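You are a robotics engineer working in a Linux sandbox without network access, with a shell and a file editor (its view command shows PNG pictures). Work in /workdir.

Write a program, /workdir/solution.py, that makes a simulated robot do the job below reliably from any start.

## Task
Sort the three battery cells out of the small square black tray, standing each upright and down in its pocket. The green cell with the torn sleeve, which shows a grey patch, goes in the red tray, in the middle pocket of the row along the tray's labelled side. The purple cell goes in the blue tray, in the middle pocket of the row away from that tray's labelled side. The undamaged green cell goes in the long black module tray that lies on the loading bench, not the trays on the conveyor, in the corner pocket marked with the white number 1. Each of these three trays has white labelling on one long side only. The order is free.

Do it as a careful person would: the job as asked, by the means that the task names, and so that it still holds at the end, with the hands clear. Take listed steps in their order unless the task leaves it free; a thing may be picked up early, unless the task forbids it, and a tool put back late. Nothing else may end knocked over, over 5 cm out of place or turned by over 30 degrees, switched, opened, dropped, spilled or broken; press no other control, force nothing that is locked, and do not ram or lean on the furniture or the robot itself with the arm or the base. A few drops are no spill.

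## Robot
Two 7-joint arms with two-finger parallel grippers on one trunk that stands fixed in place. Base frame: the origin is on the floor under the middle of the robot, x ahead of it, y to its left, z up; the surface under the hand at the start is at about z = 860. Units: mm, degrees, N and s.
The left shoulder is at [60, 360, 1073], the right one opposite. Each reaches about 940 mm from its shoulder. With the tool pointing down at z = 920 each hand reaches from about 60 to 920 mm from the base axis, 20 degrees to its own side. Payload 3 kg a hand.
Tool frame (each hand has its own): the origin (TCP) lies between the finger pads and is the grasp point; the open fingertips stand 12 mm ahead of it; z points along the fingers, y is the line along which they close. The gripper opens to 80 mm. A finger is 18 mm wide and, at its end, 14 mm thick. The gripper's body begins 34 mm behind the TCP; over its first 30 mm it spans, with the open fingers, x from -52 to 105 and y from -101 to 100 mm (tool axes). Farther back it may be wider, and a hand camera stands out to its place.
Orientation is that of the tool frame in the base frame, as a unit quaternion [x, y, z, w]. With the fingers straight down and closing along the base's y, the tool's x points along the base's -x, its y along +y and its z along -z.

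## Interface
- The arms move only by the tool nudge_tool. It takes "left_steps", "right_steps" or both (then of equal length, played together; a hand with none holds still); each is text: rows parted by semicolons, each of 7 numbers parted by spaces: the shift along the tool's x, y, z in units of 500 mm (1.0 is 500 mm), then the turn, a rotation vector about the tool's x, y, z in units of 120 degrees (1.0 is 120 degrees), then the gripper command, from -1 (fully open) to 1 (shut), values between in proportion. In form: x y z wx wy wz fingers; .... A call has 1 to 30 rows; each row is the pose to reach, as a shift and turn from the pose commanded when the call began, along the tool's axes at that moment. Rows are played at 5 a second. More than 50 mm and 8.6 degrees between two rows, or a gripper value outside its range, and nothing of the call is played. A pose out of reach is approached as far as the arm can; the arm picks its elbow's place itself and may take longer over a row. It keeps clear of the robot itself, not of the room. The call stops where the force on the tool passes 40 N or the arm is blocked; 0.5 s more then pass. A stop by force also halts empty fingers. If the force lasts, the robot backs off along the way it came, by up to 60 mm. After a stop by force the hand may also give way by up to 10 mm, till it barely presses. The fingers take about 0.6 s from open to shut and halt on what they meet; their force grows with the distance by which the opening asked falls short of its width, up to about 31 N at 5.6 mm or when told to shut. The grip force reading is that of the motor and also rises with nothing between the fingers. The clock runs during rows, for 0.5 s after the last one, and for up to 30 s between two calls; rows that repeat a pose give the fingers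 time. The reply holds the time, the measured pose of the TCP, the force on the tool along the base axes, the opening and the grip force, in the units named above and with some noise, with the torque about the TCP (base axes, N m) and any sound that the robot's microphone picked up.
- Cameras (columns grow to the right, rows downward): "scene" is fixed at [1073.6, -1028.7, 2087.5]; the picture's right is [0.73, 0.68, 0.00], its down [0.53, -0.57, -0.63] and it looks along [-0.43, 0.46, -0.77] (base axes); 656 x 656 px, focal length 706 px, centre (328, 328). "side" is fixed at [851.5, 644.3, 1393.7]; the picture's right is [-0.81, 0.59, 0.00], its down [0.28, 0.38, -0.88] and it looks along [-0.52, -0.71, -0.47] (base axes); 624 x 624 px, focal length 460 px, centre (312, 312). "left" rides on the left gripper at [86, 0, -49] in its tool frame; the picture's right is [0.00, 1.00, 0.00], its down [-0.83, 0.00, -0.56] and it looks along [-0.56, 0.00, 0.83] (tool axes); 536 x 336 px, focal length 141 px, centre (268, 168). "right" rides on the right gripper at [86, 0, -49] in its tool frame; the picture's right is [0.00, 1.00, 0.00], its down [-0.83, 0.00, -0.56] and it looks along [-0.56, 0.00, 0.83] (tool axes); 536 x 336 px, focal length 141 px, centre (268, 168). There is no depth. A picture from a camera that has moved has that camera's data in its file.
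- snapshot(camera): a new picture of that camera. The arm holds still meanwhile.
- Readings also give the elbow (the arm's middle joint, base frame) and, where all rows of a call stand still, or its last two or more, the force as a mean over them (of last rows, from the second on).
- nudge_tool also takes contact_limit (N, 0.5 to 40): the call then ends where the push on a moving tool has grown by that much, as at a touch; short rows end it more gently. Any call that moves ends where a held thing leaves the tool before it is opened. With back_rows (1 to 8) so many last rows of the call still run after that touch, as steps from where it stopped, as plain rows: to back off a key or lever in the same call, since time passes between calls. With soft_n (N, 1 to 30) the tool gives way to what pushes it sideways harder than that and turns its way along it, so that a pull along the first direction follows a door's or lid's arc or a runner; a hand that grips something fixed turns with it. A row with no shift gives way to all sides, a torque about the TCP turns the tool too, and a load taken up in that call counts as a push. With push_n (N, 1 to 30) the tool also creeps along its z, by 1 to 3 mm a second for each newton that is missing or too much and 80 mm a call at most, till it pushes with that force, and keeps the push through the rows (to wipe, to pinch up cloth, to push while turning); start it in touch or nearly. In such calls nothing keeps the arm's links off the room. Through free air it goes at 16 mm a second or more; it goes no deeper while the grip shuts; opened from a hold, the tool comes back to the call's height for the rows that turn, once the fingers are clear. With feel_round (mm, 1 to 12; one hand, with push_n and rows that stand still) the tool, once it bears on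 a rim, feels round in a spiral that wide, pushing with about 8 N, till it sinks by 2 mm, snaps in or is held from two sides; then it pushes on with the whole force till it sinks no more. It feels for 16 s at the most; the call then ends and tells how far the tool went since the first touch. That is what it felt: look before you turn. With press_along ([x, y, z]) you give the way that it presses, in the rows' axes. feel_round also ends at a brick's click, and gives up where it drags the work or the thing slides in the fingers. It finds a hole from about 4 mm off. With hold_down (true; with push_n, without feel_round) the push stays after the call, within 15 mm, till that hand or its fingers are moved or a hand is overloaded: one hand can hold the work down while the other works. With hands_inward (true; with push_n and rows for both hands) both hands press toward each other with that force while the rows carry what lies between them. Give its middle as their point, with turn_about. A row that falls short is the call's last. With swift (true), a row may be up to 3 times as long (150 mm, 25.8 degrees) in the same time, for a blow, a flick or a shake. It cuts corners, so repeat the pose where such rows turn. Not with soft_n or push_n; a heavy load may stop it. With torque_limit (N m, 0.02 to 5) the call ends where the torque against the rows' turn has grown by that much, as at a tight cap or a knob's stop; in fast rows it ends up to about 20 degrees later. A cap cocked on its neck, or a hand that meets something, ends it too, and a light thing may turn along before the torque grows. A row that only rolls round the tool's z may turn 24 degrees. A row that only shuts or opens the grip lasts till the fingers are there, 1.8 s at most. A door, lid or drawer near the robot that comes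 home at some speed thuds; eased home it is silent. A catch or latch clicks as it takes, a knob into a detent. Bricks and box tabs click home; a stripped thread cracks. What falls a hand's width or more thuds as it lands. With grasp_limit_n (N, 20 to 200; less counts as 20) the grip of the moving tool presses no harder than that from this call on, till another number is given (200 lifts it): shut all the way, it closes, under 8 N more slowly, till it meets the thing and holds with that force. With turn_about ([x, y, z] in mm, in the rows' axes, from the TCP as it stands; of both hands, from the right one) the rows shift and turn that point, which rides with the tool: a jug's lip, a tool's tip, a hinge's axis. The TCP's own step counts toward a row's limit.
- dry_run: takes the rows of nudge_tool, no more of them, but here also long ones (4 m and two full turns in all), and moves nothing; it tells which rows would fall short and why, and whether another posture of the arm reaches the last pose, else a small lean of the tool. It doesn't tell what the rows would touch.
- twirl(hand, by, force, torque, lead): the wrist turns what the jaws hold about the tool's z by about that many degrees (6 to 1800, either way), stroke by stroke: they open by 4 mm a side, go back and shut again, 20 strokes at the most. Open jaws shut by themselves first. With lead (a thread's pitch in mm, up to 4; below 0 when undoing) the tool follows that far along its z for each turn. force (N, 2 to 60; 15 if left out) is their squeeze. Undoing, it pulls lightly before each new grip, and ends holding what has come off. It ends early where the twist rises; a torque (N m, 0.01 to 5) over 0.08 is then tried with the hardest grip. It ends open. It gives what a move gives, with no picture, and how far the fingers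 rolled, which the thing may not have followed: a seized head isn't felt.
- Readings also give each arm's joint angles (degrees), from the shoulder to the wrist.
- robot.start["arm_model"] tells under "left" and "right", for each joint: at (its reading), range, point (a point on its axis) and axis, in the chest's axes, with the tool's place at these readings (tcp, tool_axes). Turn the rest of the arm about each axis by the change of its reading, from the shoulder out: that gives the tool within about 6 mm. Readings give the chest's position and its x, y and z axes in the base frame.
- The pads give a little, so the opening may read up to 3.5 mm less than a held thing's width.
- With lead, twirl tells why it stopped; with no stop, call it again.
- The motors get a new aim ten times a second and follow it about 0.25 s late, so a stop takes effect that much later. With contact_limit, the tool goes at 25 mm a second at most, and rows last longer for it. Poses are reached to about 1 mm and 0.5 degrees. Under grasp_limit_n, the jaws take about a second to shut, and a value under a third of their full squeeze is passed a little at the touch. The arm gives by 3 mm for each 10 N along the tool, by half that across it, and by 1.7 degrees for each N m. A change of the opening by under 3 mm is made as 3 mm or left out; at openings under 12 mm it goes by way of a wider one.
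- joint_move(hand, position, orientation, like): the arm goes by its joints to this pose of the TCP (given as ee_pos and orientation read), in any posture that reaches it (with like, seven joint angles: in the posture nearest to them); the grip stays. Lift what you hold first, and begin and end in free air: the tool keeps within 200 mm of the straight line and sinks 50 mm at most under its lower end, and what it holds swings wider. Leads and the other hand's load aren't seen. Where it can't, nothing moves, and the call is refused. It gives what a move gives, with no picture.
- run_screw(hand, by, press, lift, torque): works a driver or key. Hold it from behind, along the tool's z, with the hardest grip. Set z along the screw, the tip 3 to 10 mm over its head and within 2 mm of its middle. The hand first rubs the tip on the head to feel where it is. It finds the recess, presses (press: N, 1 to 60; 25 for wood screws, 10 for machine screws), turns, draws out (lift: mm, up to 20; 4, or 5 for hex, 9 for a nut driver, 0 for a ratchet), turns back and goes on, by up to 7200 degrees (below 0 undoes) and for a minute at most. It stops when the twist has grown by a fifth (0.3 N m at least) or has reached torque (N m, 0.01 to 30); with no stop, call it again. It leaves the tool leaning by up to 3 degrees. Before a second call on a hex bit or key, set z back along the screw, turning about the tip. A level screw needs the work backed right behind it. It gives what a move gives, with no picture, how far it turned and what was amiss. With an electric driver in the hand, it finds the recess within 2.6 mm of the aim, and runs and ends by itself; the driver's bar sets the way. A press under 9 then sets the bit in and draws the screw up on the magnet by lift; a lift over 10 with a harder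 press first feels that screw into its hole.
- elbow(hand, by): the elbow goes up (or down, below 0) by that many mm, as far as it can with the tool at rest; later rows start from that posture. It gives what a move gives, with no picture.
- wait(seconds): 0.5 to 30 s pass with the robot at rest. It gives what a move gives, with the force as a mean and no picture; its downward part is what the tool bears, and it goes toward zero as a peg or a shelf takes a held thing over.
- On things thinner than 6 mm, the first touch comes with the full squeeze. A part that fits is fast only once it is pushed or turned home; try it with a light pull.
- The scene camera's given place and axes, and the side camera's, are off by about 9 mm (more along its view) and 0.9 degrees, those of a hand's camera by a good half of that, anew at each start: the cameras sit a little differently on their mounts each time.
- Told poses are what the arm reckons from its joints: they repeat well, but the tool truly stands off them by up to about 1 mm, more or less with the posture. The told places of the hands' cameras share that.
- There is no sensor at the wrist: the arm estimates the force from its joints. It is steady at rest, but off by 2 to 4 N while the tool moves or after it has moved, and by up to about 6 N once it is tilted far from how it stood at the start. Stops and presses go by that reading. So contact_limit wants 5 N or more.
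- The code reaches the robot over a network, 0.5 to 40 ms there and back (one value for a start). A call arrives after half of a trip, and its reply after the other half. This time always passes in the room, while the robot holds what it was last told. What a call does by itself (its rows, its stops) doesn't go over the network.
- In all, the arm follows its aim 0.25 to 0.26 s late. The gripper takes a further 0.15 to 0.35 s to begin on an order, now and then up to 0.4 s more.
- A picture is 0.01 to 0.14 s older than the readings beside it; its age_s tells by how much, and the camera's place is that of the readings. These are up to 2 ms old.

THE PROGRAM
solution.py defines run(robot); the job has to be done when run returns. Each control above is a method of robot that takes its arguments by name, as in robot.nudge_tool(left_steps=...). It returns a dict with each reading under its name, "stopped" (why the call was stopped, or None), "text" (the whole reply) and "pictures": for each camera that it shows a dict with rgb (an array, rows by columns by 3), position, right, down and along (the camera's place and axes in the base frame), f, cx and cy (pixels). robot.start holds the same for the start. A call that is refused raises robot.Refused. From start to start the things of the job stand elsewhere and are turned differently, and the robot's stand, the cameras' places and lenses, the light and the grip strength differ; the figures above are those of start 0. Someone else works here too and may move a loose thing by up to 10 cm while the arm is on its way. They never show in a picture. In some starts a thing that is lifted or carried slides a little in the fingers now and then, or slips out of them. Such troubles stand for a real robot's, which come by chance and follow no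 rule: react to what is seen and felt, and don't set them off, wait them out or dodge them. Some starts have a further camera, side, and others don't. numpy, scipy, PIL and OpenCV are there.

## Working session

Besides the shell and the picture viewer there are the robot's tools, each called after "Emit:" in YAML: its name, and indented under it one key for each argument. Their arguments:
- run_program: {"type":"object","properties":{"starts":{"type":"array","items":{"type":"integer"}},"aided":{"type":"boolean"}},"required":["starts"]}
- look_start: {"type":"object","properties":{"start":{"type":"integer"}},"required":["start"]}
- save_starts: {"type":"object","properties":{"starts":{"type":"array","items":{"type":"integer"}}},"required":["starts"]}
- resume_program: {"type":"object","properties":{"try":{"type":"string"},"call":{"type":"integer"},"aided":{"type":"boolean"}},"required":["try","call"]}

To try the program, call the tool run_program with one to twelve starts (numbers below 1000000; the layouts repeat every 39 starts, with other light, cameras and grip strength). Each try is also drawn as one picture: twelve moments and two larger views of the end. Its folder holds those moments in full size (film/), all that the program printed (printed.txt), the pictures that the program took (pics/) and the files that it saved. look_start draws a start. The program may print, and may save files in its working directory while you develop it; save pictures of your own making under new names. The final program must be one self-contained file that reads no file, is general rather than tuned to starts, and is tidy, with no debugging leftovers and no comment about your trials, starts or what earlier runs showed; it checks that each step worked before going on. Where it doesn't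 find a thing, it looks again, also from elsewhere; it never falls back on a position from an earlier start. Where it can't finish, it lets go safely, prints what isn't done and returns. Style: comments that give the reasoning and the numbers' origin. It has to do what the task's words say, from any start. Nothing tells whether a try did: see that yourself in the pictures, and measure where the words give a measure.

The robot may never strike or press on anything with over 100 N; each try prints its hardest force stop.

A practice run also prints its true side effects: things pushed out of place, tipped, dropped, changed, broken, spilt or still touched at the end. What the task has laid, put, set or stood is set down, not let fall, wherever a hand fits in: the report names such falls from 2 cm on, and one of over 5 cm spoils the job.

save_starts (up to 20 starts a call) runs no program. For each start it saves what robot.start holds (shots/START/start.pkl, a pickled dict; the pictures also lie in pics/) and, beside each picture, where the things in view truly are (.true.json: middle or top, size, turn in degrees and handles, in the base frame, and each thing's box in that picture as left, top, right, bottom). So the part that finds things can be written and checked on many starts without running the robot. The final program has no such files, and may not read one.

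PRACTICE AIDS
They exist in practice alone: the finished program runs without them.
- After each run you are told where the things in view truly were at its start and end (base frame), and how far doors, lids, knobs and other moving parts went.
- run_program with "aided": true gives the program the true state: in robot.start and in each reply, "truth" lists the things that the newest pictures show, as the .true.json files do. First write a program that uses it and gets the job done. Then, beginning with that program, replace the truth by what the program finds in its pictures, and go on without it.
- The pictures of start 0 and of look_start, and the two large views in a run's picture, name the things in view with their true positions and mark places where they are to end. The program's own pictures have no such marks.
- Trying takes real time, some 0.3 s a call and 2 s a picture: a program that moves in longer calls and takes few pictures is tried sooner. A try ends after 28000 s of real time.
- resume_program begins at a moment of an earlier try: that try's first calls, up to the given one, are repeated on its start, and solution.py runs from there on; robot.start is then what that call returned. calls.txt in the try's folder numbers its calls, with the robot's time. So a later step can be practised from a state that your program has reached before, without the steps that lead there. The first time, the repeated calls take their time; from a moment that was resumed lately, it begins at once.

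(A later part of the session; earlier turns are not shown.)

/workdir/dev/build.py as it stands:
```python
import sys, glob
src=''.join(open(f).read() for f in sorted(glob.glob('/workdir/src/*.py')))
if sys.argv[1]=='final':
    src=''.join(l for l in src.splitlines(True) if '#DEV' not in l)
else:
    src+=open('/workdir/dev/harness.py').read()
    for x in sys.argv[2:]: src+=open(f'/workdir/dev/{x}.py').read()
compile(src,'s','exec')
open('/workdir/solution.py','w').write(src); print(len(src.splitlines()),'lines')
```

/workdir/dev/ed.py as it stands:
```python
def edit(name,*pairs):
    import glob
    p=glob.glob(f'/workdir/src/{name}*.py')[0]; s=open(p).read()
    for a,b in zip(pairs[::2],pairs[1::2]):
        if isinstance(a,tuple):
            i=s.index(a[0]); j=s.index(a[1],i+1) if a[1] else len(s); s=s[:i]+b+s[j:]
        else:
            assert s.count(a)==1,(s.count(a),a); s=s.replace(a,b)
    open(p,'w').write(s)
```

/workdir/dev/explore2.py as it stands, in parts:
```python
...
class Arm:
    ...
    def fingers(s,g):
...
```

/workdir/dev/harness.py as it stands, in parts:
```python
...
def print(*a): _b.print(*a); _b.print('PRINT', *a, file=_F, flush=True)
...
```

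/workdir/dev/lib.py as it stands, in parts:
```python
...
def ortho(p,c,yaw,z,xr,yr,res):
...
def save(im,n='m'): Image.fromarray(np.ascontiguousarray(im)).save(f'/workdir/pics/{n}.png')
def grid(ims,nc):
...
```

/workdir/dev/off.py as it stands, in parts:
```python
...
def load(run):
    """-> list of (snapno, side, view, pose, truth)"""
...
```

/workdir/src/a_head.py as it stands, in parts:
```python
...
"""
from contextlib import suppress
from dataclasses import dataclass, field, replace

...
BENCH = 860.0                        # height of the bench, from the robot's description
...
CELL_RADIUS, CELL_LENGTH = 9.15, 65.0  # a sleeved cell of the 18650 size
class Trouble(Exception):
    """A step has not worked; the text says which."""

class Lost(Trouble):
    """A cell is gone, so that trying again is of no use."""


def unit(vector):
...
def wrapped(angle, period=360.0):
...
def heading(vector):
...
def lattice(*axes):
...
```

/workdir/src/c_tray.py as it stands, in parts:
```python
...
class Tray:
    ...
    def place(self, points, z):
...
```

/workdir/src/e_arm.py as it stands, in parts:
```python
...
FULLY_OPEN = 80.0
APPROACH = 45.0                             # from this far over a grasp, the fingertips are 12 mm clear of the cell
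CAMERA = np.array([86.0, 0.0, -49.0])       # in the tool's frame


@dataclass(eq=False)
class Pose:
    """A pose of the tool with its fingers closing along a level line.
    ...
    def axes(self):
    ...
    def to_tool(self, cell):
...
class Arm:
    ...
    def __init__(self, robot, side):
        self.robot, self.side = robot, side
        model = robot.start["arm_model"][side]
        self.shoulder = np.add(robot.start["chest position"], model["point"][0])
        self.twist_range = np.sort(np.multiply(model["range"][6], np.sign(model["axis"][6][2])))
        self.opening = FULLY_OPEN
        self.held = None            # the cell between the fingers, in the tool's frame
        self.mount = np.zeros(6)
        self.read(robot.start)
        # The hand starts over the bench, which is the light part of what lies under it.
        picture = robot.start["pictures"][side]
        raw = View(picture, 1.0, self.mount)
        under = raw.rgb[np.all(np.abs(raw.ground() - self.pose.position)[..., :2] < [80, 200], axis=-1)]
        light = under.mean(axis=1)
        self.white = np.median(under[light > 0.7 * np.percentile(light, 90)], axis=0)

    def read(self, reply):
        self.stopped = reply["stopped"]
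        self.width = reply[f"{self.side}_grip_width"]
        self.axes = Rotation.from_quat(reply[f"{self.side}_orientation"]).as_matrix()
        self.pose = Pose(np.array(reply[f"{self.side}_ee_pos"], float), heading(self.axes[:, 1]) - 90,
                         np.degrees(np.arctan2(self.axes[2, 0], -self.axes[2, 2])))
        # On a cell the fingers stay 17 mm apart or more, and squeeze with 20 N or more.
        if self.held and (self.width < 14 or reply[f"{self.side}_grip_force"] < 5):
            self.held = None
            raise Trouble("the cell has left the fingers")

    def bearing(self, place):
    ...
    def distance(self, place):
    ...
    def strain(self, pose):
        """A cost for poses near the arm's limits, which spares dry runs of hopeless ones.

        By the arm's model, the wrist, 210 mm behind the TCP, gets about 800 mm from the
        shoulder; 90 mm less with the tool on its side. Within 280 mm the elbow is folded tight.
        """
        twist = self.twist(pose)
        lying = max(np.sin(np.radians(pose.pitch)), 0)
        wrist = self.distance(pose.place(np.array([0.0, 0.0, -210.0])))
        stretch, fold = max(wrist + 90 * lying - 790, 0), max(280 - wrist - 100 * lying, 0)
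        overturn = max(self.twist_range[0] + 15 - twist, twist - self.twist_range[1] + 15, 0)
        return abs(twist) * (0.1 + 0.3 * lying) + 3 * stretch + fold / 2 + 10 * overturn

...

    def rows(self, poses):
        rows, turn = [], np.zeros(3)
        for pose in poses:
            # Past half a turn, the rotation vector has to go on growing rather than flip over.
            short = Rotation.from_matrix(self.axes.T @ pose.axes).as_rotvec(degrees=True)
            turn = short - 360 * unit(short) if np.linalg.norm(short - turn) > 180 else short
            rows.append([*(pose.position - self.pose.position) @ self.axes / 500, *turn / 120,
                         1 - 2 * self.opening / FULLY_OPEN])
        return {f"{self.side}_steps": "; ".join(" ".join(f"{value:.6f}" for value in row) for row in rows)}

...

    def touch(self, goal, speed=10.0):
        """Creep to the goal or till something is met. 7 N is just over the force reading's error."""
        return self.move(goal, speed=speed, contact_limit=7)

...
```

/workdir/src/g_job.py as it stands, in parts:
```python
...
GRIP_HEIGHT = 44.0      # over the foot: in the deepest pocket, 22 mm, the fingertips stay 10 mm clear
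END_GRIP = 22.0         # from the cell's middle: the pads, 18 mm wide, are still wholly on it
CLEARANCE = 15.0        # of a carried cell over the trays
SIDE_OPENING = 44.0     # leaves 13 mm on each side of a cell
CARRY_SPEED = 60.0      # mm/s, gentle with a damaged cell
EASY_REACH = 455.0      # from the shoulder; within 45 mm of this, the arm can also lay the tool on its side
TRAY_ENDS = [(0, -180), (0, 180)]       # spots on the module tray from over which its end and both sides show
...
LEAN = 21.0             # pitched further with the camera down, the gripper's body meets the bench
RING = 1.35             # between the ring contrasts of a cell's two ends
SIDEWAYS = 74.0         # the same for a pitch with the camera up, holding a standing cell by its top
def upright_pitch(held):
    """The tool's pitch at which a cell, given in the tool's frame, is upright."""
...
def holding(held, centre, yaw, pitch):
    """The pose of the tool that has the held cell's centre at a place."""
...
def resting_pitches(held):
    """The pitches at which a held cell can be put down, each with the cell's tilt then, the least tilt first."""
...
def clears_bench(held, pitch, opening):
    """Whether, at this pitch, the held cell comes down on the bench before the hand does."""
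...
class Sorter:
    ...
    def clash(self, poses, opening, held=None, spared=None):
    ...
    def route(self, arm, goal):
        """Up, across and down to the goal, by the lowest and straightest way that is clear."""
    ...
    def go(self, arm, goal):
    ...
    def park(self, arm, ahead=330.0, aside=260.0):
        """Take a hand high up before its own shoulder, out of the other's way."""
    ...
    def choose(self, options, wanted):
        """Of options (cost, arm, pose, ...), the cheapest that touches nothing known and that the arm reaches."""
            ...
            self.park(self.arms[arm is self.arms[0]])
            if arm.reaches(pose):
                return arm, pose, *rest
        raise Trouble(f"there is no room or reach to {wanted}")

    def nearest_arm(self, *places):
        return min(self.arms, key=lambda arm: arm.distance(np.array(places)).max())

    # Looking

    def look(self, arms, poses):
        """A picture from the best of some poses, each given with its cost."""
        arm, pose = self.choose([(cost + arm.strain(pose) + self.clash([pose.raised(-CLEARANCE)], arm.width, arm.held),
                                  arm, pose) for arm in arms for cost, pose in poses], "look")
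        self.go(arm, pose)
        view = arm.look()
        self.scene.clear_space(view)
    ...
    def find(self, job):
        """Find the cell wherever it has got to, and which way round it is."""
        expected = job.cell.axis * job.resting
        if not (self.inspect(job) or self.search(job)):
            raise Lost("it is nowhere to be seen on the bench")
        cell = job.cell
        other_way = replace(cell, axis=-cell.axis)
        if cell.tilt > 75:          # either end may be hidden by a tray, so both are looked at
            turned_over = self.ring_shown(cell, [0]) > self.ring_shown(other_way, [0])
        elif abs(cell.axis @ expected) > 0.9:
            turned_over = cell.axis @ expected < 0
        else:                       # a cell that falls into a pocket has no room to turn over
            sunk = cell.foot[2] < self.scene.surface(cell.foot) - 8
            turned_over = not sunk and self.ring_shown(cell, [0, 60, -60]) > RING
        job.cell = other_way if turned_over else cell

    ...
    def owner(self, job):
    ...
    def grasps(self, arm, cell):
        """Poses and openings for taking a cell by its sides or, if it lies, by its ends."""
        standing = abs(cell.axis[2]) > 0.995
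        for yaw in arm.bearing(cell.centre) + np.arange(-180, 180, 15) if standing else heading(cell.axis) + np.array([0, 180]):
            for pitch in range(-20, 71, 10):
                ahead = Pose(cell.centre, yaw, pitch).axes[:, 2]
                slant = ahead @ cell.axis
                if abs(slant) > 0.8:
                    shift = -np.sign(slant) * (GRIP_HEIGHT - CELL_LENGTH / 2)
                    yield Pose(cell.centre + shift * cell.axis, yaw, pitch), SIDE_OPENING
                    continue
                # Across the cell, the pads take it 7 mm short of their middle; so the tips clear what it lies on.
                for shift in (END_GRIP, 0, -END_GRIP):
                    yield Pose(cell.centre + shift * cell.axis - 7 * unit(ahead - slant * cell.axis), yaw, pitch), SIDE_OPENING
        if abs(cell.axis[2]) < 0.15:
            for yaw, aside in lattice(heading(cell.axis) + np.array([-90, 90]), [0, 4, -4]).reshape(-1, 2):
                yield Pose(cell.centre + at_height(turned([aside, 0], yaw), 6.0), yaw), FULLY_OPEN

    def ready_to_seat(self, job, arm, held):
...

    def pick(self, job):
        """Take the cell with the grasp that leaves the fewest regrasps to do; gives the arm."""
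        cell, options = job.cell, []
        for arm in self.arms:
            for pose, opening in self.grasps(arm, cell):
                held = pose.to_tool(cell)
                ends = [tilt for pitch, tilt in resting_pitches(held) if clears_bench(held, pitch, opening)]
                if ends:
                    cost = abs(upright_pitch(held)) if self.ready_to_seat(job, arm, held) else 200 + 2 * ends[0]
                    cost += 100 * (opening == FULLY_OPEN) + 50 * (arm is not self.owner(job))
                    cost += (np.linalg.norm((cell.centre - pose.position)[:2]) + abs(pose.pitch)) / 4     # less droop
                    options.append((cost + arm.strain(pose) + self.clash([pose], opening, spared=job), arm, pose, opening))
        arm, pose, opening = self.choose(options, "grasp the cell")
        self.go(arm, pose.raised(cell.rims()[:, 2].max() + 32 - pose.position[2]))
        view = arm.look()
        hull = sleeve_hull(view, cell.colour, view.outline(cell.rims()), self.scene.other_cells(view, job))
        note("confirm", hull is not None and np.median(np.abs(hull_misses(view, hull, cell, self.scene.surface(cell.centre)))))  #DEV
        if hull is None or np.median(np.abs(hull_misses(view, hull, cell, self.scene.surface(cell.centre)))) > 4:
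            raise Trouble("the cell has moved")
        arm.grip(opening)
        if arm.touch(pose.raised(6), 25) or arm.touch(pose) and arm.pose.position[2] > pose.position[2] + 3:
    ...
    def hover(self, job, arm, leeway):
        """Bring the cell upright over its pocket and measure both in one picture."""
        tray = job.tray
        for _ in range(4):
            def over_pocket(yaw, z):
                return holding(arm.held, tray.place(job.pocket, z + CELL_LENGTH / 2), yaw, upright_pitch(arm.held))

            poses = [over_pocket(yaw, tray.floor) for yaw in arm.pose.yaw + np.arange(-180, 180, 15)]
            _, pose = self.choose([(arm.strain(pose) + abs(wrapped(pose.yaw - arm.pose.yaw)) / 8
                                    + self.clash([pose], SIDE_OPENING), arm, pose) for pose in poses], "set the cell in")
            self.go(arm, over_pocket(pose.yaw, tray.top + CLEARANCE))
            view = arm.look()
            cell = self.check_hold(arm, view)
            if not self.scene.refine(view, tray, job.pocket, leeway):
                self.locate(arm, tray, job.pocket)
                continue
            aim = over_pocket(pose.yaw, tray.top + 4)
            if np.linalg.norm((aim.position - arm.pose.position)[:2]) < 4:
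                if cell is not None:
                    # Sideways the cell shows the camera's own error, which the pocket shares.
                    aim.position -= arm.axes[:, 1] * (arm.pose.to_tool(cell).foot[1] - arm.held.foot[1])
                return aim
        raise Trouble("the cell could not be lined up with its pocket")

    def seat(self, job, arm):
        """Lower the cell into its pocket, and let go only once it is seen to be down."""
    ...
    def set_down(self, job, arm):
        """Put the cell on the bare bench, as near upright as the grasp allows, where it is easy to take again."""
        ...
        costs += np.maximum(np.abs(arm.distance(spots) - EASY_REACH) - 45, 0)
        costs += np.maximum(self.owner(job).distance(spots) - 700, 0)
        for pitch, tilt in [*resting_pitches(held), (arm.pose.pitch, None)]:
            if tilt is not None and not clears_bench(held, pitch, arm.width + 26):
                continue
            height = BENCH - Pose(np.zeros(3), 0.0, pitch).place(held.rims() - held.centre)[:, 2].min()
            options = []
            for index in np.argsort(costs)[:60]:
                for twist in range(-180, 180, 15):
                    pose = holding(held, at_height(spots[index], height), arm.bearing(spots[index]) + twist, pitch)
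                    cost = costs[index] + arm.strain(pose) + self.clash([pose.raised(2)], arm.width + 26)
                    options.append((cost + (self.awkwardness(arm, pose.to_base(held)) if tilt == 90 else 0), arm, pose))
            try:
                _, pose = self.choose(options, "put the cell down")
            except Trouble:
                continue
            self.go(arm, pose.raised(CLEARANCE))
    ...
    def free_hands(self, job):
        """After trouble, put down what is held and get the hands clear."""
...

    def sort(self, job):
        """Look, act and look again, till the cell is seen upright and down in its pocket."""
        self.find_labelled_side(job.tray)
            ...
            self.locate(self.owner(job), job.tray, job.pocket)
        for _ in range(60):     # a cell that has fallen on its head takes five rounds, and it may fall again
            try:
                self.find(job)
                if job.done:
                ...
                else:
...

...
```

```bash
cd /workdir && grep -n "TRUE.*\(purple\|tray\)" runs/014_start25/dbg.txt | head -30; grep -n "PRINT" runs/014_start25/dbg.txt | head -5; sed -n '/PRINT purple cell: the/,$p' runs/014_start25/dbg.txt | head -60 | cut -c1-200; cat dev/lib.py; cat dev/replay.py
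```

```text
2:    TRUE reject tray middle front pocket [337.0, 259.0, 864.0]
3:    TRUE purple battery cell [528.0, 44.0, 898.0] 178.0 0
4:    TRUE sample tray middle back pocket [572.0, 180.0, 864.0]
6:    TRUE module tray front left corner pocket [256.0, -352.0, 866.0]
7:    TRUE sample tray [556.0, 187.0, 873.0] 155.0 0
8:    TRUE module tray [423.0, -530.0, 870.0] -153.0 0
9:    TRUE spare tray [450.0, -18.0, 870.0] 180.0 0
10:    TRUE reject tray [349.0, 246.0, 873.0] 132.0 0
103:    TRUE purple battery cell [527.0, 44.0, 898.0] 178.0 0
122:    TRUE reject tray middle front pocket [338.0, 259.0, 864.0]
123:    TRUE reject tray [350.0, 245.0, 873.0] 132.0 0
173:    TRUE purple battery cell [528.0, 44.0, 899.0] 178.0 0
176:    TRUE purple battery cell [527.0, 44.0, 927.0] 178.0 0
182:    TRUE purple battery cell [512.0, 108.0, 873.0] 48.0 84
183:    TRUE sample tray middle back pocket [573.0, 181.0, 864.0]
185:    TRUE sample tray [556.0, 189.0, 873.0] 155.0 0
188:    TRUE purple battery cell [510.0, 106.0, 869.0] 44.0 90
141:PRINT The torn green cell stands in its pocket of the red tray.
186:PRINT purple cell: the cell has left the fingers; looking again
211:PRINT purple cell: there is no room or reach to grasp the cell; looking again
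232:PRINT purple cell: there is no room or reach to grasp the cell; looking again
253:PRINT purple cell: there is no room or reach to grasp the cell; looking again
PRINT purple cell: the cell has left the fingers; looking again
133 L 2 t 154.5 [547.1, 102.5, 945.7] F [-0.5, -1.9, 0.7] w 44.3 0.1  
    TRUE purple battery cell [510.0, 106.0, 869.0] 44.0 90
134 L 2 t 155.4 [547.1, 102.4, 975.0] F [-0.1, -0.5, -1.0] w 44.3 0.0  
135 L 2 t 156.9 [547.0, 102.5, 975.0] F [-0.2, -0.5, -0.9] w 80.0 0.0  
    option look 20.8 left [ 617.83   65.22 1005.  ] -45 0
137 L 7 t 158.9 [618.4, 65.6, 1005.2] F [-1.1, -1.0, -0.6] w 80.0 0.0  
139 SNAP 31 left
    option look 20.8 left [ 617.83   65.22 1005.  ] 45 0
141 L 13 t 163.2 [618.0, 65.1, 1005.2] F [-1.2, -0.8, 0.5] w 80.0 0.1  
143 SNAP 32 left
    fit_tray square tray 0.47 [40, 6] [-2.24 -2.4  -0.03]
    fit_tray square tray 0.48 [40, 6] [ 0.01  0.01 -0.  ]
    fit_tray blue tray 0.14 [2, 6] [-0.26  1.73  0.02]
    fit_tray blue tray 0.14 [2, 6] [-0. -0.  0.]
    in pocket (array([508.13,  43.25, 898.5 ]), 41.52, 22.0)
    cell fit [510.63 104.7  869.75] [-0.7   0.72 -0.06] 0.36 -1.1
    option look 53.8 left [488.95 127.42 930.65] -18 0
145 L 11 t 167.9 [488.2, 127.7, 930.2] F [-0.2, -0.7, 0.0] w 80.0 0.0  
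147 SNAP 33 left
    ring [0.49 0.5  0.5  0.5  0.51 0.52 0.54 0.57 0.64] 0.84380245
    option look 55.8 left [629.98  96.72 905.15] 88 0
149 L 16 t 172.9 [630.0, 96.8, 904.5] F [-0.9, -1.3, 0.0] w 80.0 0.0  
151 SNAP 34 left
    ring [0.15 0.17 0.2  0.19 0.21 0.22 0.23 0.25 0.28] 0.83316374
PRINT purple cell: there is no room or reach to grasp the cell; looking again
    option look 20.8 left [ 580.3   65.2 1005. ] 45 0
153 L 10 t 176.7 [580.1, 64.4, 1004.9] F [0.2, -0.5, -0.1] w 80.0 0.0  
155 SNAP 35 left
    option look 20.8 left [ 580.3   65.2 1005. ] -45 0
157 L 12 t 180.8 [580.5, 65.4, 1004.7] F [-0.3, 0.1, -0.7] w 80.0 0.1  
159 SNAP 36 left
    fit_tray square tray 0.58 [17, 42] [-0.3  -2.28  0.03]
    fit_tray square tray 0.58 [17, 42] [-0.   -0.01  0.01]
    fit_tray blue tray 0.16 [6, 3] [-0.01  0.37  0.05]
    fit_tray blue tray 0.16 [6, 3] [-0.   -0.01 -0.01]
    in pocket (array([507.79,  43.5 , 898.5 ]), 39.49, 1.0)
    cell fit [510.46 104.85 869.48] [ 0.69 -0.72  0.05] 0.41 -1.2
    option look 55.8 left [629.78  96.68 905.15] 88 0
161 L 21 t 187.3 [629.0, 96.8, 905.2] F [-0.6, -0.8, -0.6] w 80.0 0.1  
163 SNAP 37 left
    ring [0.2  0.21 0.24 0.24 0.25 0.26 0.26 0.27 0.3 ] 0.8912951
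    option look 53.8 left [488.81 127.64 930.65] -18 0
165 L 16 t 192.3 [488.7, 127.3, 930.4] F [-0.5, 0.3, 0.1] w 80.0 0.1  
167 SNAP 38 left
    ring [0.41 0.4  0.41 0.42 0.43 0.45 0.47 0.5  0.58] 0.8206476
PRINT purple cell: there is no room or reach to grasp the cell; looking again
    option look 20.8 left [ 580.12   65.39 1005.  ] -45 0
169 L 6 t 195.2 [580.7, 65.7, 1005.9] F [-1.2, -0.3, -1.2] w 80.0 0.3  
171 SNAP 39 left
    option look 20.8 left [ 580.12   65.39 1005.  ] 45 0
173 L 13 t 199.6 [580.2, 65.6, 1005.8] F [0.5, -0.9, -0.1] w 80.0 0.0  
175 SNAP 40 left
    fit_tray square tray 0.56 [43, 18] [-2.32 -2.45 -0.47]
    fit_tray square tray 0.57 [43, 18] [ 0.01  0.   -0.  ]
    fit_tray blue tray 0.15 [3, 6] [ 0.19 -0.01 -0.01]
    fit_tray blue tray 0.15 [3, 6] [0. 0. 0.]
    in pocket (array([507.94,  43.57, 898.5 ]), 39.64, 0.0)
    cell fit [510.83 105.03 869.61] [-0.69  0.72 -0.05] 0.42 -1.2
    option look 53.8 left [489.11 127.76 930.65] -18 0
import pickle, json, glob, numpy as np, cv2
from PIL import Image
from scipy.spatial.transform import Rotation as Rot
def proj(p,P):
    M=np.array([p['right'],p['down'],p['along']]); q=(P-np.array(p['position']))@M.T
    z=np.maximum(q[...,2],1e-3)
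    return np.stack([p['cx']+p['f']*q[...,0]/z-0.5,p['cy']+p['f']*q[...,1]/z-0.5],-1)
def ortho(p,c,yaw,z,xr,yr,res):
    a=np.radians(yaw); X,Y=np.meshgrid(np.arange(xr[0],xr[1],res),np.arange(yr[0],yr[1],res),indexing='ij')
    P=np.stack([c[0]+np.cos(a)*X-np.sin(a)*Y,c[1]+np.sin(a)*X+np.cos(a)*Y,X*0+z],-1)
    uv=proj(p,P).astype(np.float32)
    return cv2.remap(p['rgb'],uv[...,0],uv[...,1],cv2.INTER_CUBIC)
def save(im,n='m'): Image.fromarray(np.ascontiguousarray(im)).save(f'/workdir/pics/{n}.png')
def grid(ims,nc):
    ims=list(ims)
    h=max(i.shape[0] for i in ims); w=max(i.shape[1] for i in ims)
    out=[]
    for i in ims:
        c=np.zeros((h,w,3),np.uint8); c[:i.shape[0],:i.shape[1]]=i if i.ndim==3 else i[...,None]; out.append(c)
    ims=out
    while len(ims)%nc: ims.append(ims[0]*0)
    return np.vstack([np.hstack(ims[i:i+nc]) for i in range(0,len(ims),nc)])
def gam(im,g=0.5): return (255*(im/255.)**g).astype(np.uint8)
from off import *
import sys
class Done(BaseException): pass
class Fake:
    def __init__(s,log,upto): s.log=log; s.i=0; s.start=log[0][2]; s.upto=upto
    def __getattr__(s,name):
        def call(**kw):
            s.i+=1
            if s.i>s.upto or s.i>=len(s.log): raise Done
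            assert s.log[s.i][0]==name,(s.i,name,s.log[s.i][0]); return s.log[s.i][2]
        return call
def replay(run,upto):
    log=pickle.load(open(glob.glob(f'/workdir/runs/{run}')[0]+'/log.pkl','rb'))
    keep=[]; init=S.Sorter.__init__
    def i2(s,r): init(s,r); keep.append(s)
    S.Sorter.__init__=i2; S.note=lambda *a:None
    try: S.run(Fake(log,upto))
    except Done: pass
    S.Sorter.__init__=init
    return keep[0]
def cmap(sc):
    im=cv2.applyColorMap(np.clip((sc.clutter-860)*1.2,0,255).astype(np.uint8),cv2.COLORMAP_TURBO)[...,::-1].copy()
    im[(sc.bare>0)&(sc.clutter<=860)]=200; im[(sc.surface(sc.places)>860)&(sc.clutter<=860)]=100
    return cv2.resize(im[::-1,::-1],None,fx=3,fy=3,interpolation=0)
if __name__=='__main__':
    save(grid([cmap(replay(sys.argv[1],int(n)).scene) for n in sys.argv[2:]],1))
```

```bash
cd /workdir && python3 - <<'E'
import pickle, numpy as np, glob
for d in sorted(glob.glob('runs/01[1-4]_*')):
    try: log=pickle.load(open(d+'/log.pkl','rb'))
    except Exception as e: continue
    o=[]
    for side in ('left','right'):
        J=np.array([r[side+'_joint angles'] for n,k,r in log if side+'_joint angles' in r])
        o.append((np.abs(J[:,2]).max().round(), np.percentile(np.abs(J[:,2]),80).round(), J[:,3].max().round()))
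    print(d,len(log),o)
E
```

```text
runs/011_start0 828 [(np.float64(34.0), np.float64(22.0), np.float64(174.0)), (np.float64(144.0), np.float64(111.0), np.float64(163.0))]
runs/011_start10 83 [(np.float64(37.0), np.float64(37.0), np.float64(139.0)), (np.float64(43.0), np.float64(43.0), np.float64(139.0))]
runs/011_start14 65 [(np.float64(26.0), np.float64(16.0), np.float64(139.0)), (np.float64(27.0), np.float64(25.0), np.float64(139.0))]
runs/011_start17 226 [(np.float64(32.0), np.float64(31.0), np.float64(158.0)), (np.float64(26.0), np.float64(25.0), np.float64(146.0))]
runs/011_start7 54 [(np.float64(25.0), np.float64(15.0), np.float64(155.0)), (np.float64(40.0), np.float64(40.0), np.float64(138.0))]
runs/011_start9 81 [(np.float64(37.0), np.float64(36.0), np.float64(157.0)), (np.float64(38.0), np.float64(23.0), np.float64(139.0))]
runs/012_start10 1665 [(np.float64(103.0), np.float64(89.0), np.float64(158.0)), (np.float64(30.0), np.float64(9.0), np.float64(165.0))]
runs/012_start14 1891 [(np.float64(138.0), np.float64(130.0), np.float64(150.0)), (np.float64(119.0), np.float64(35.0), np.float64(150.0))]
runs/012_start9 1316 [(np.float64(133.0), np.float64(103.0), np.float64(166.0)), (np.float64(83.0), np.float64(23.0), np.float64(170.0))]
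runs/013_start11 368 [(np.float64(145.0), np.float64(49.0), np.float64(169.0)), (np.float64(58.0), np.float64(24.0), np.float64(174.0))]
runs/013_start12 485 [(np.float64(129.0), np.float64(48.0), np.float64(174.0)), (np.float64(46.0), np.float64(46.0), np.float64(171.0))]
runs/013_start7 512 [(np.float64(84.0), np.float64(24.0), np.float64(170.0)), (np.float64(145.0), np.float64(52.0), np.float64(170.0))]
runs/013_start9 500 [(np.float64(133.0), np.float64(68.0), np.float64(166.0)), (np.float64(52.0), np.float64(23.0), np.float64(170.0))]
runs/014_start11 210 [(np.float64(48.0), np.float64(42.0), np.float64(153.0)), (np.float64(50.0), np.float64(25.0), np.float64(169.0))]
runs/014_start16 393 [(np.float64(60.0), np.float64(27.0), np.float64(164.0)), (np.float64(87.0), np.float64(81.0), np.float64(174.0))]
runs/014_start19 210 [(np.float64(35.0), np.float64(29.0), np.float64(165.0)), (np.float64(80.0), np.float64(20.0), np.float64(174.0))]
runs/014_start21 1251 [(np.float64(48.0), np.float64(48.0), np.float64(174.0)), (np.float64(112.0), np.float64(50.0), np.float64(168.0))]
runs/014_start25 4021 [(np.float64(146.0), np.float64(144.0), np.float64(174.0)), (np.float64(69.0), np.float64(20.0), np.float64(170.0))]
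runs/014_start35 271 [(np.float64(36.0), np.float64(24.0), np.float64(159.0)), (np.float64(40.0), np.float64(22.0), np.float64(145.0))]
```

```bash
cd /workdir/dev && python3 - <<'E'
from lib import *
log=pickle.load(open('/workdir/runs/014_start25/log.pkl','rb'))
ims=[log[i][2]['pictures']['left'] for i in (139,143,147,151)]
a=[cv2.resize(p['rgb'],None,fx=1.3,fy=1.3) for p in ims[2:]]
b=[ortho(p,(510,106),0,875,(-110,110),(-170,170),0.5) for p in ims[:2]]
save(grid(b+a,2))
E
```

```text
(no output)
```

View /workdir/pics/m.png

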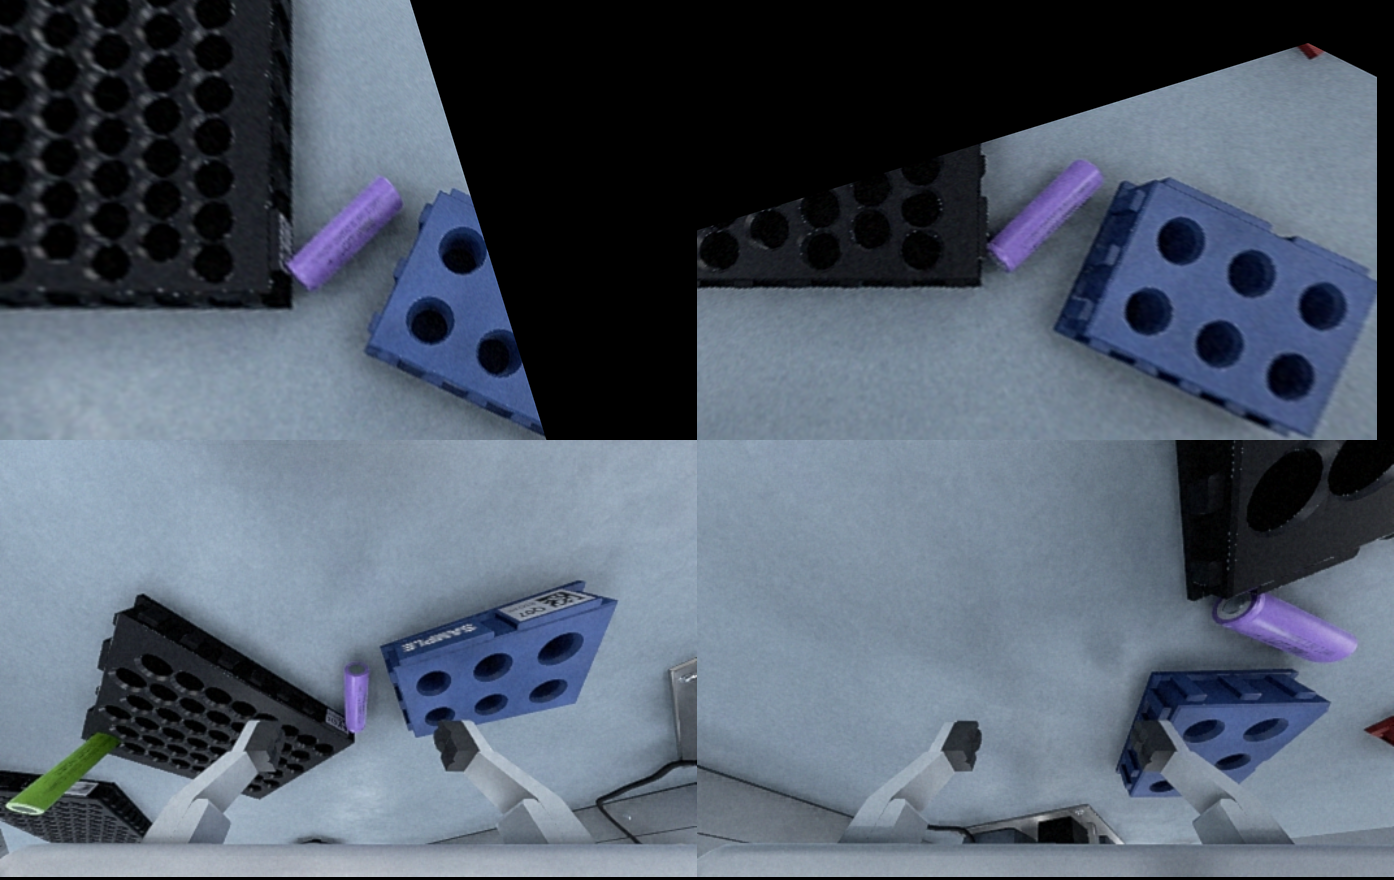

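```bash
cd /workdir/dev && python3 - <<'E'
from ed import edit
edit('a_',
'''from contextlib import suppress
''','''from collections import Counter
from contextlib import suppress
''',
'''class Lost(Trouble):
    """A cell is gone, so that trying again is of no use."""
''','''class Slip(Trouble):
    """A cell has slipped out of the fingers. That comes by chance, so it is worth many more tries."""
''')
edit('e_',
'''CAMERA = np.array([86.0, 0.0, -49.0])       # in the tool's frame
''','''CAMERA = np.array([86.0, 0.0, -49.0])       # in the tool's frame
INNER_REACH = 320.0                         # nearer the shoulder than this, the elbow is folded tight
''',
'''        self.opening = FULLY_OPEN
        self.held = None ''','''        self.easy_posture = model["at"]
        self.opening = FULLY_OPEN
        self.held = None ''',
'raise Trouble("the cell has left the fingers")','raise Slip("the cell has left the fingers")',
('        By the arm\'s model, the wrist','    def rows'),
'''        By the arm's model, the wrist, 210 mm behind the TCP, gets about 800 mm from the shoulder;
        90 mm less with the tool on its side. The forearm ends 88 mm short of the wrist and
        folds to within 212 mm of the shoulder. Within 240 mm, the hand meets the arm's own base.
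        """
        twist = self.twist(pose)
        lying = max(np.sin(np.radians(pose.pitch)), 0)
        wrist = pose.place(np.array([0.0, 0.0, -210.0]))
        stretch = max(self.distance(wrist) + 90 * lying - 790, 0)
        fold = max(230 - np.hypot(self.distance(wrist) - 88, wrist[2] - self.shoulder[2]), 0)
        fold += max(260 - self.distance(pose.position), 0)
        overturn = max(self.twist_range[0] + 15 - twist, twist - self.twist_range[1] + 15, 0)
        return abs(twist) * (0.1 + 0.3 * lying) + 3 * stretch + 2 * fold + 10 * overturn

    def steps(self, route, shift, turn):
        """Poses along a route, bent outward where it would pass too near the shoulder.

        The wrist turns the way that its range allows.
        """
        stops = [np.r_[pose.position, self.bearing(pose.position) + self.twist(pose), pose.pitch] for pose in route]
        poses = [route[0]]
        for start, end in zip(stops, stops[1:]):
            line = np.linspace(start, end, 50)
            distances = self.distance(line)
            lack = np.maximum(np.linspace(*np.minimum(distances[[0, -1]], INNER_REACH), len(line)) - distances, 0)
            line[:, :2] += lack[:, None] * unit(line[:, :2] - self.shoulder[:2])
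            shifts, turns = (np.linalg.norm(np.diff(part, axis=0), axis=1) for part in (line[:, :3], line[:, 3:]))
            progress = np.r_[0, np.cumsum(np.maximum(shifts / shift, turns / turn))]
            marks = np.linspace(0, progress[-1], int(np.ceil(progress[-1])) + 1)[1:]
            poses += [Pose(values[:3], *values[3:])
                      for values in np.column_stack([np.interp(marks, progress, column) for column in line.T])]
        return poses

''',
'''    def touch(self, goal''','''    def unwind(self):
        """Bring the joints back near the posture that they began in; the hand has to be in free air."""
        with suppress(self.robot.Refused):
            self.read(self.robot.joint_move(hand=self.side, position=self.pose.position.tolist(), like=self.easy_posture,
                                            orientation=Rotation.from_matrix(self.axes).as_quat().tolist()))

    def touch(self, goal''')
edit('g_',
'''SIDE_OPENING = 44.0     # leaves 13 mm on each side of a cell
''','''SIDE_OPENING = 44.0     # leaves 13 mm on each side of a cell
TIGHT_OPENING = 26.0    # leaves 4 mm, for a cell that lies close to something
''',
('    def nearest_arm','    # Looking'),
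'''    def arm_for(self, place):
        """The nearer arm, unless the place is so near that the other one has it easier."""
        return min(self.arms, key=lambda arm: arm.distance(place) + 15 * max(INNER_REACH - 30 - arm.distance(place), 0))

''',
'raise Lost("it is nowhere','raise Trouble("it is nowhere',
('        standing = abs(cell.axis[2]) > 0.995','        if abs(cell.axis[2]) < 0.15'),
'''        standing = abs(cell.axis[2]) > 0.995
        yaws = arm.bearing(cell.centre) + ALL_ROUND if standing else heading(cell.axis) + np.array([0, 180])
        for yaw, pitch, opening in lattice(yaws, range(-20, 71, 10), [SIDE_OPENING, TIGHT_OPENING]).reshape(-1, 3):
            ahead = Pose(cell.centre, yaw, pitch).axes[:, 2]
            slant = ahead @ cell.axis
            if abs(slant) > 0.8:
                yield Pose(cell.centre - np.sign(slant) * (GRIP_HEIGHT - CELL_LENGTH / 2) * cell.axis, yaw, pitch), opening
                continue
            # Across the cell, the pads take it 7 mm short of their middle; so the tips clear what it lies on.
            for shift in np.linspace(-END_GRIP, END_GRIP, 3 if standing else 9):
                yield Pose(cell.centre + shift * cell.axis - 7 * unit(ahead - slant * cell.axis), yaw, pitch), opening
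''',
('    def pick(self','        arm, pose, opening = self.choose'),
'''    def seatings(self, job, arm, held):
        """Poses, each with its cost, that have a held cell upright and down in its pocket."""
        centre = job.tray.place(job.pocket, job.tray.floor + CELL_LENGTH / 2)
        poses = [holding(held, centre, yaw, upright_pitch(held)) for yaw in arm.pose.yaw + ALL_ROUND]
        return [(arm.strain(pose) + self.clash([pose], SIDE_OPENING, spared=job), pose) for pose in poses]

    def grasp_options(self, job, arm):
        """The arm's grasps after which the cell can be put down; each regrasp that is left to do costs about 200."""
        seat_costs = {}
        for pose, opening in self.grasps(arm, job.cell):
            held = pose.to_tool(job.cell)
            tilts = [tilt for pitch, tilt in resting_pitches(held) if clears_bench(held, pitch, opening)]
            if not tilts:
                continue
            if self.ready_to_seat(job, arm, held):
                lean = round(upright_pitch(held))
                if lean not in seat_costs:
                    seat_costs[lean] = min(cost for cost, _ in self.seatings(job, arm, held))
                cost = abs(lean) + seat_costs[lean]
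            else:
                cost = 300 + 2 * tilts[0] + 50 * (arm is not self.owner(job))
            cost += {SIDE_OPENING: 0, TIGHT_OPENING: 60, FULLY_OPEN: 100}[opening]
            cost += (np.linalg.norm((job.cell.centre - pose.position)[:2]) + abs(pose.pitch)) / 4       # less droop
            yield cost + arm.strain(pose) + self.clash([pose], opening, spared=job), arm, pose, opening

    def pick(self, job):
        """Take the cell and lift it clear of the trays; gives the arm."""
        cell = job.cell
        options = [option for arm in self.arms for option in self.grasp_options(job, arm)]
''',
('            poses = [over_pocket(yaw, tray.floor)','            self.go(arm, over_pocket'),
'''            _, pose = self.choose([(cost + abs(wrapped(pose.yaw - arm.pose.yaw)) / 8, arm, pose)
                                   for cost, pose in self.seatings(job, arm, arm.held)], "set the cell in")
''',
'''for twist in range(-180, 180, 15):''','for twist in ALL_ROUND:',
'''RING = 1.35 ''','''ALL_ROUND = np.arange(-180, 180, 15)
RING = 1.35 ''',
('        for _ in range(60):     # a cell','def run'),
'''        troubles = Counter()
        for _ in range(60):     # a cell that has fallen on its head takes five rounds, and it may fall again
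            try:
                self.find(job)
                if job.done:
                    return
                arm = self.pick(job)
                if self.ready_to_seat(job, arm, arm.held):
                    self.seat(job, arm)
                else:
                    self.set_down(job, arm)
            except Trouble as trouble:
                self.free_hands(job)
                if not isinstance(trouble, Slip):
                    self.rest_arms()
                    troubles[str(trouble)] += 1
                    if troubles[str(trouble)] == 5:
                        raise
                print(f"{job.name}: {trouble}; looking again")
        raise Trouble("too many tries")


''',
'''    def sort(self, job):''','''    def rest_arms(self):
        """Park both arms and take out of them whatever twisted posture they have got into."""
        for arm in self.arms:
            with suppress(Trouble):
                self.park(arm)
            if arm.pose.position[2] > BENCH + 200:
                arm.unwind()

    def sort(self, job):''')
import re
p='/workdir/src/g_job.py'; s=open(p).read().replace('nearest_arm','arm_for'); open(p,'w').write(s)
E
cd /workdir; grep -n "arm_for" src/g_job.py | wc -l; python3 dev/build.py dev
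```

```text
9
1516 lines
```

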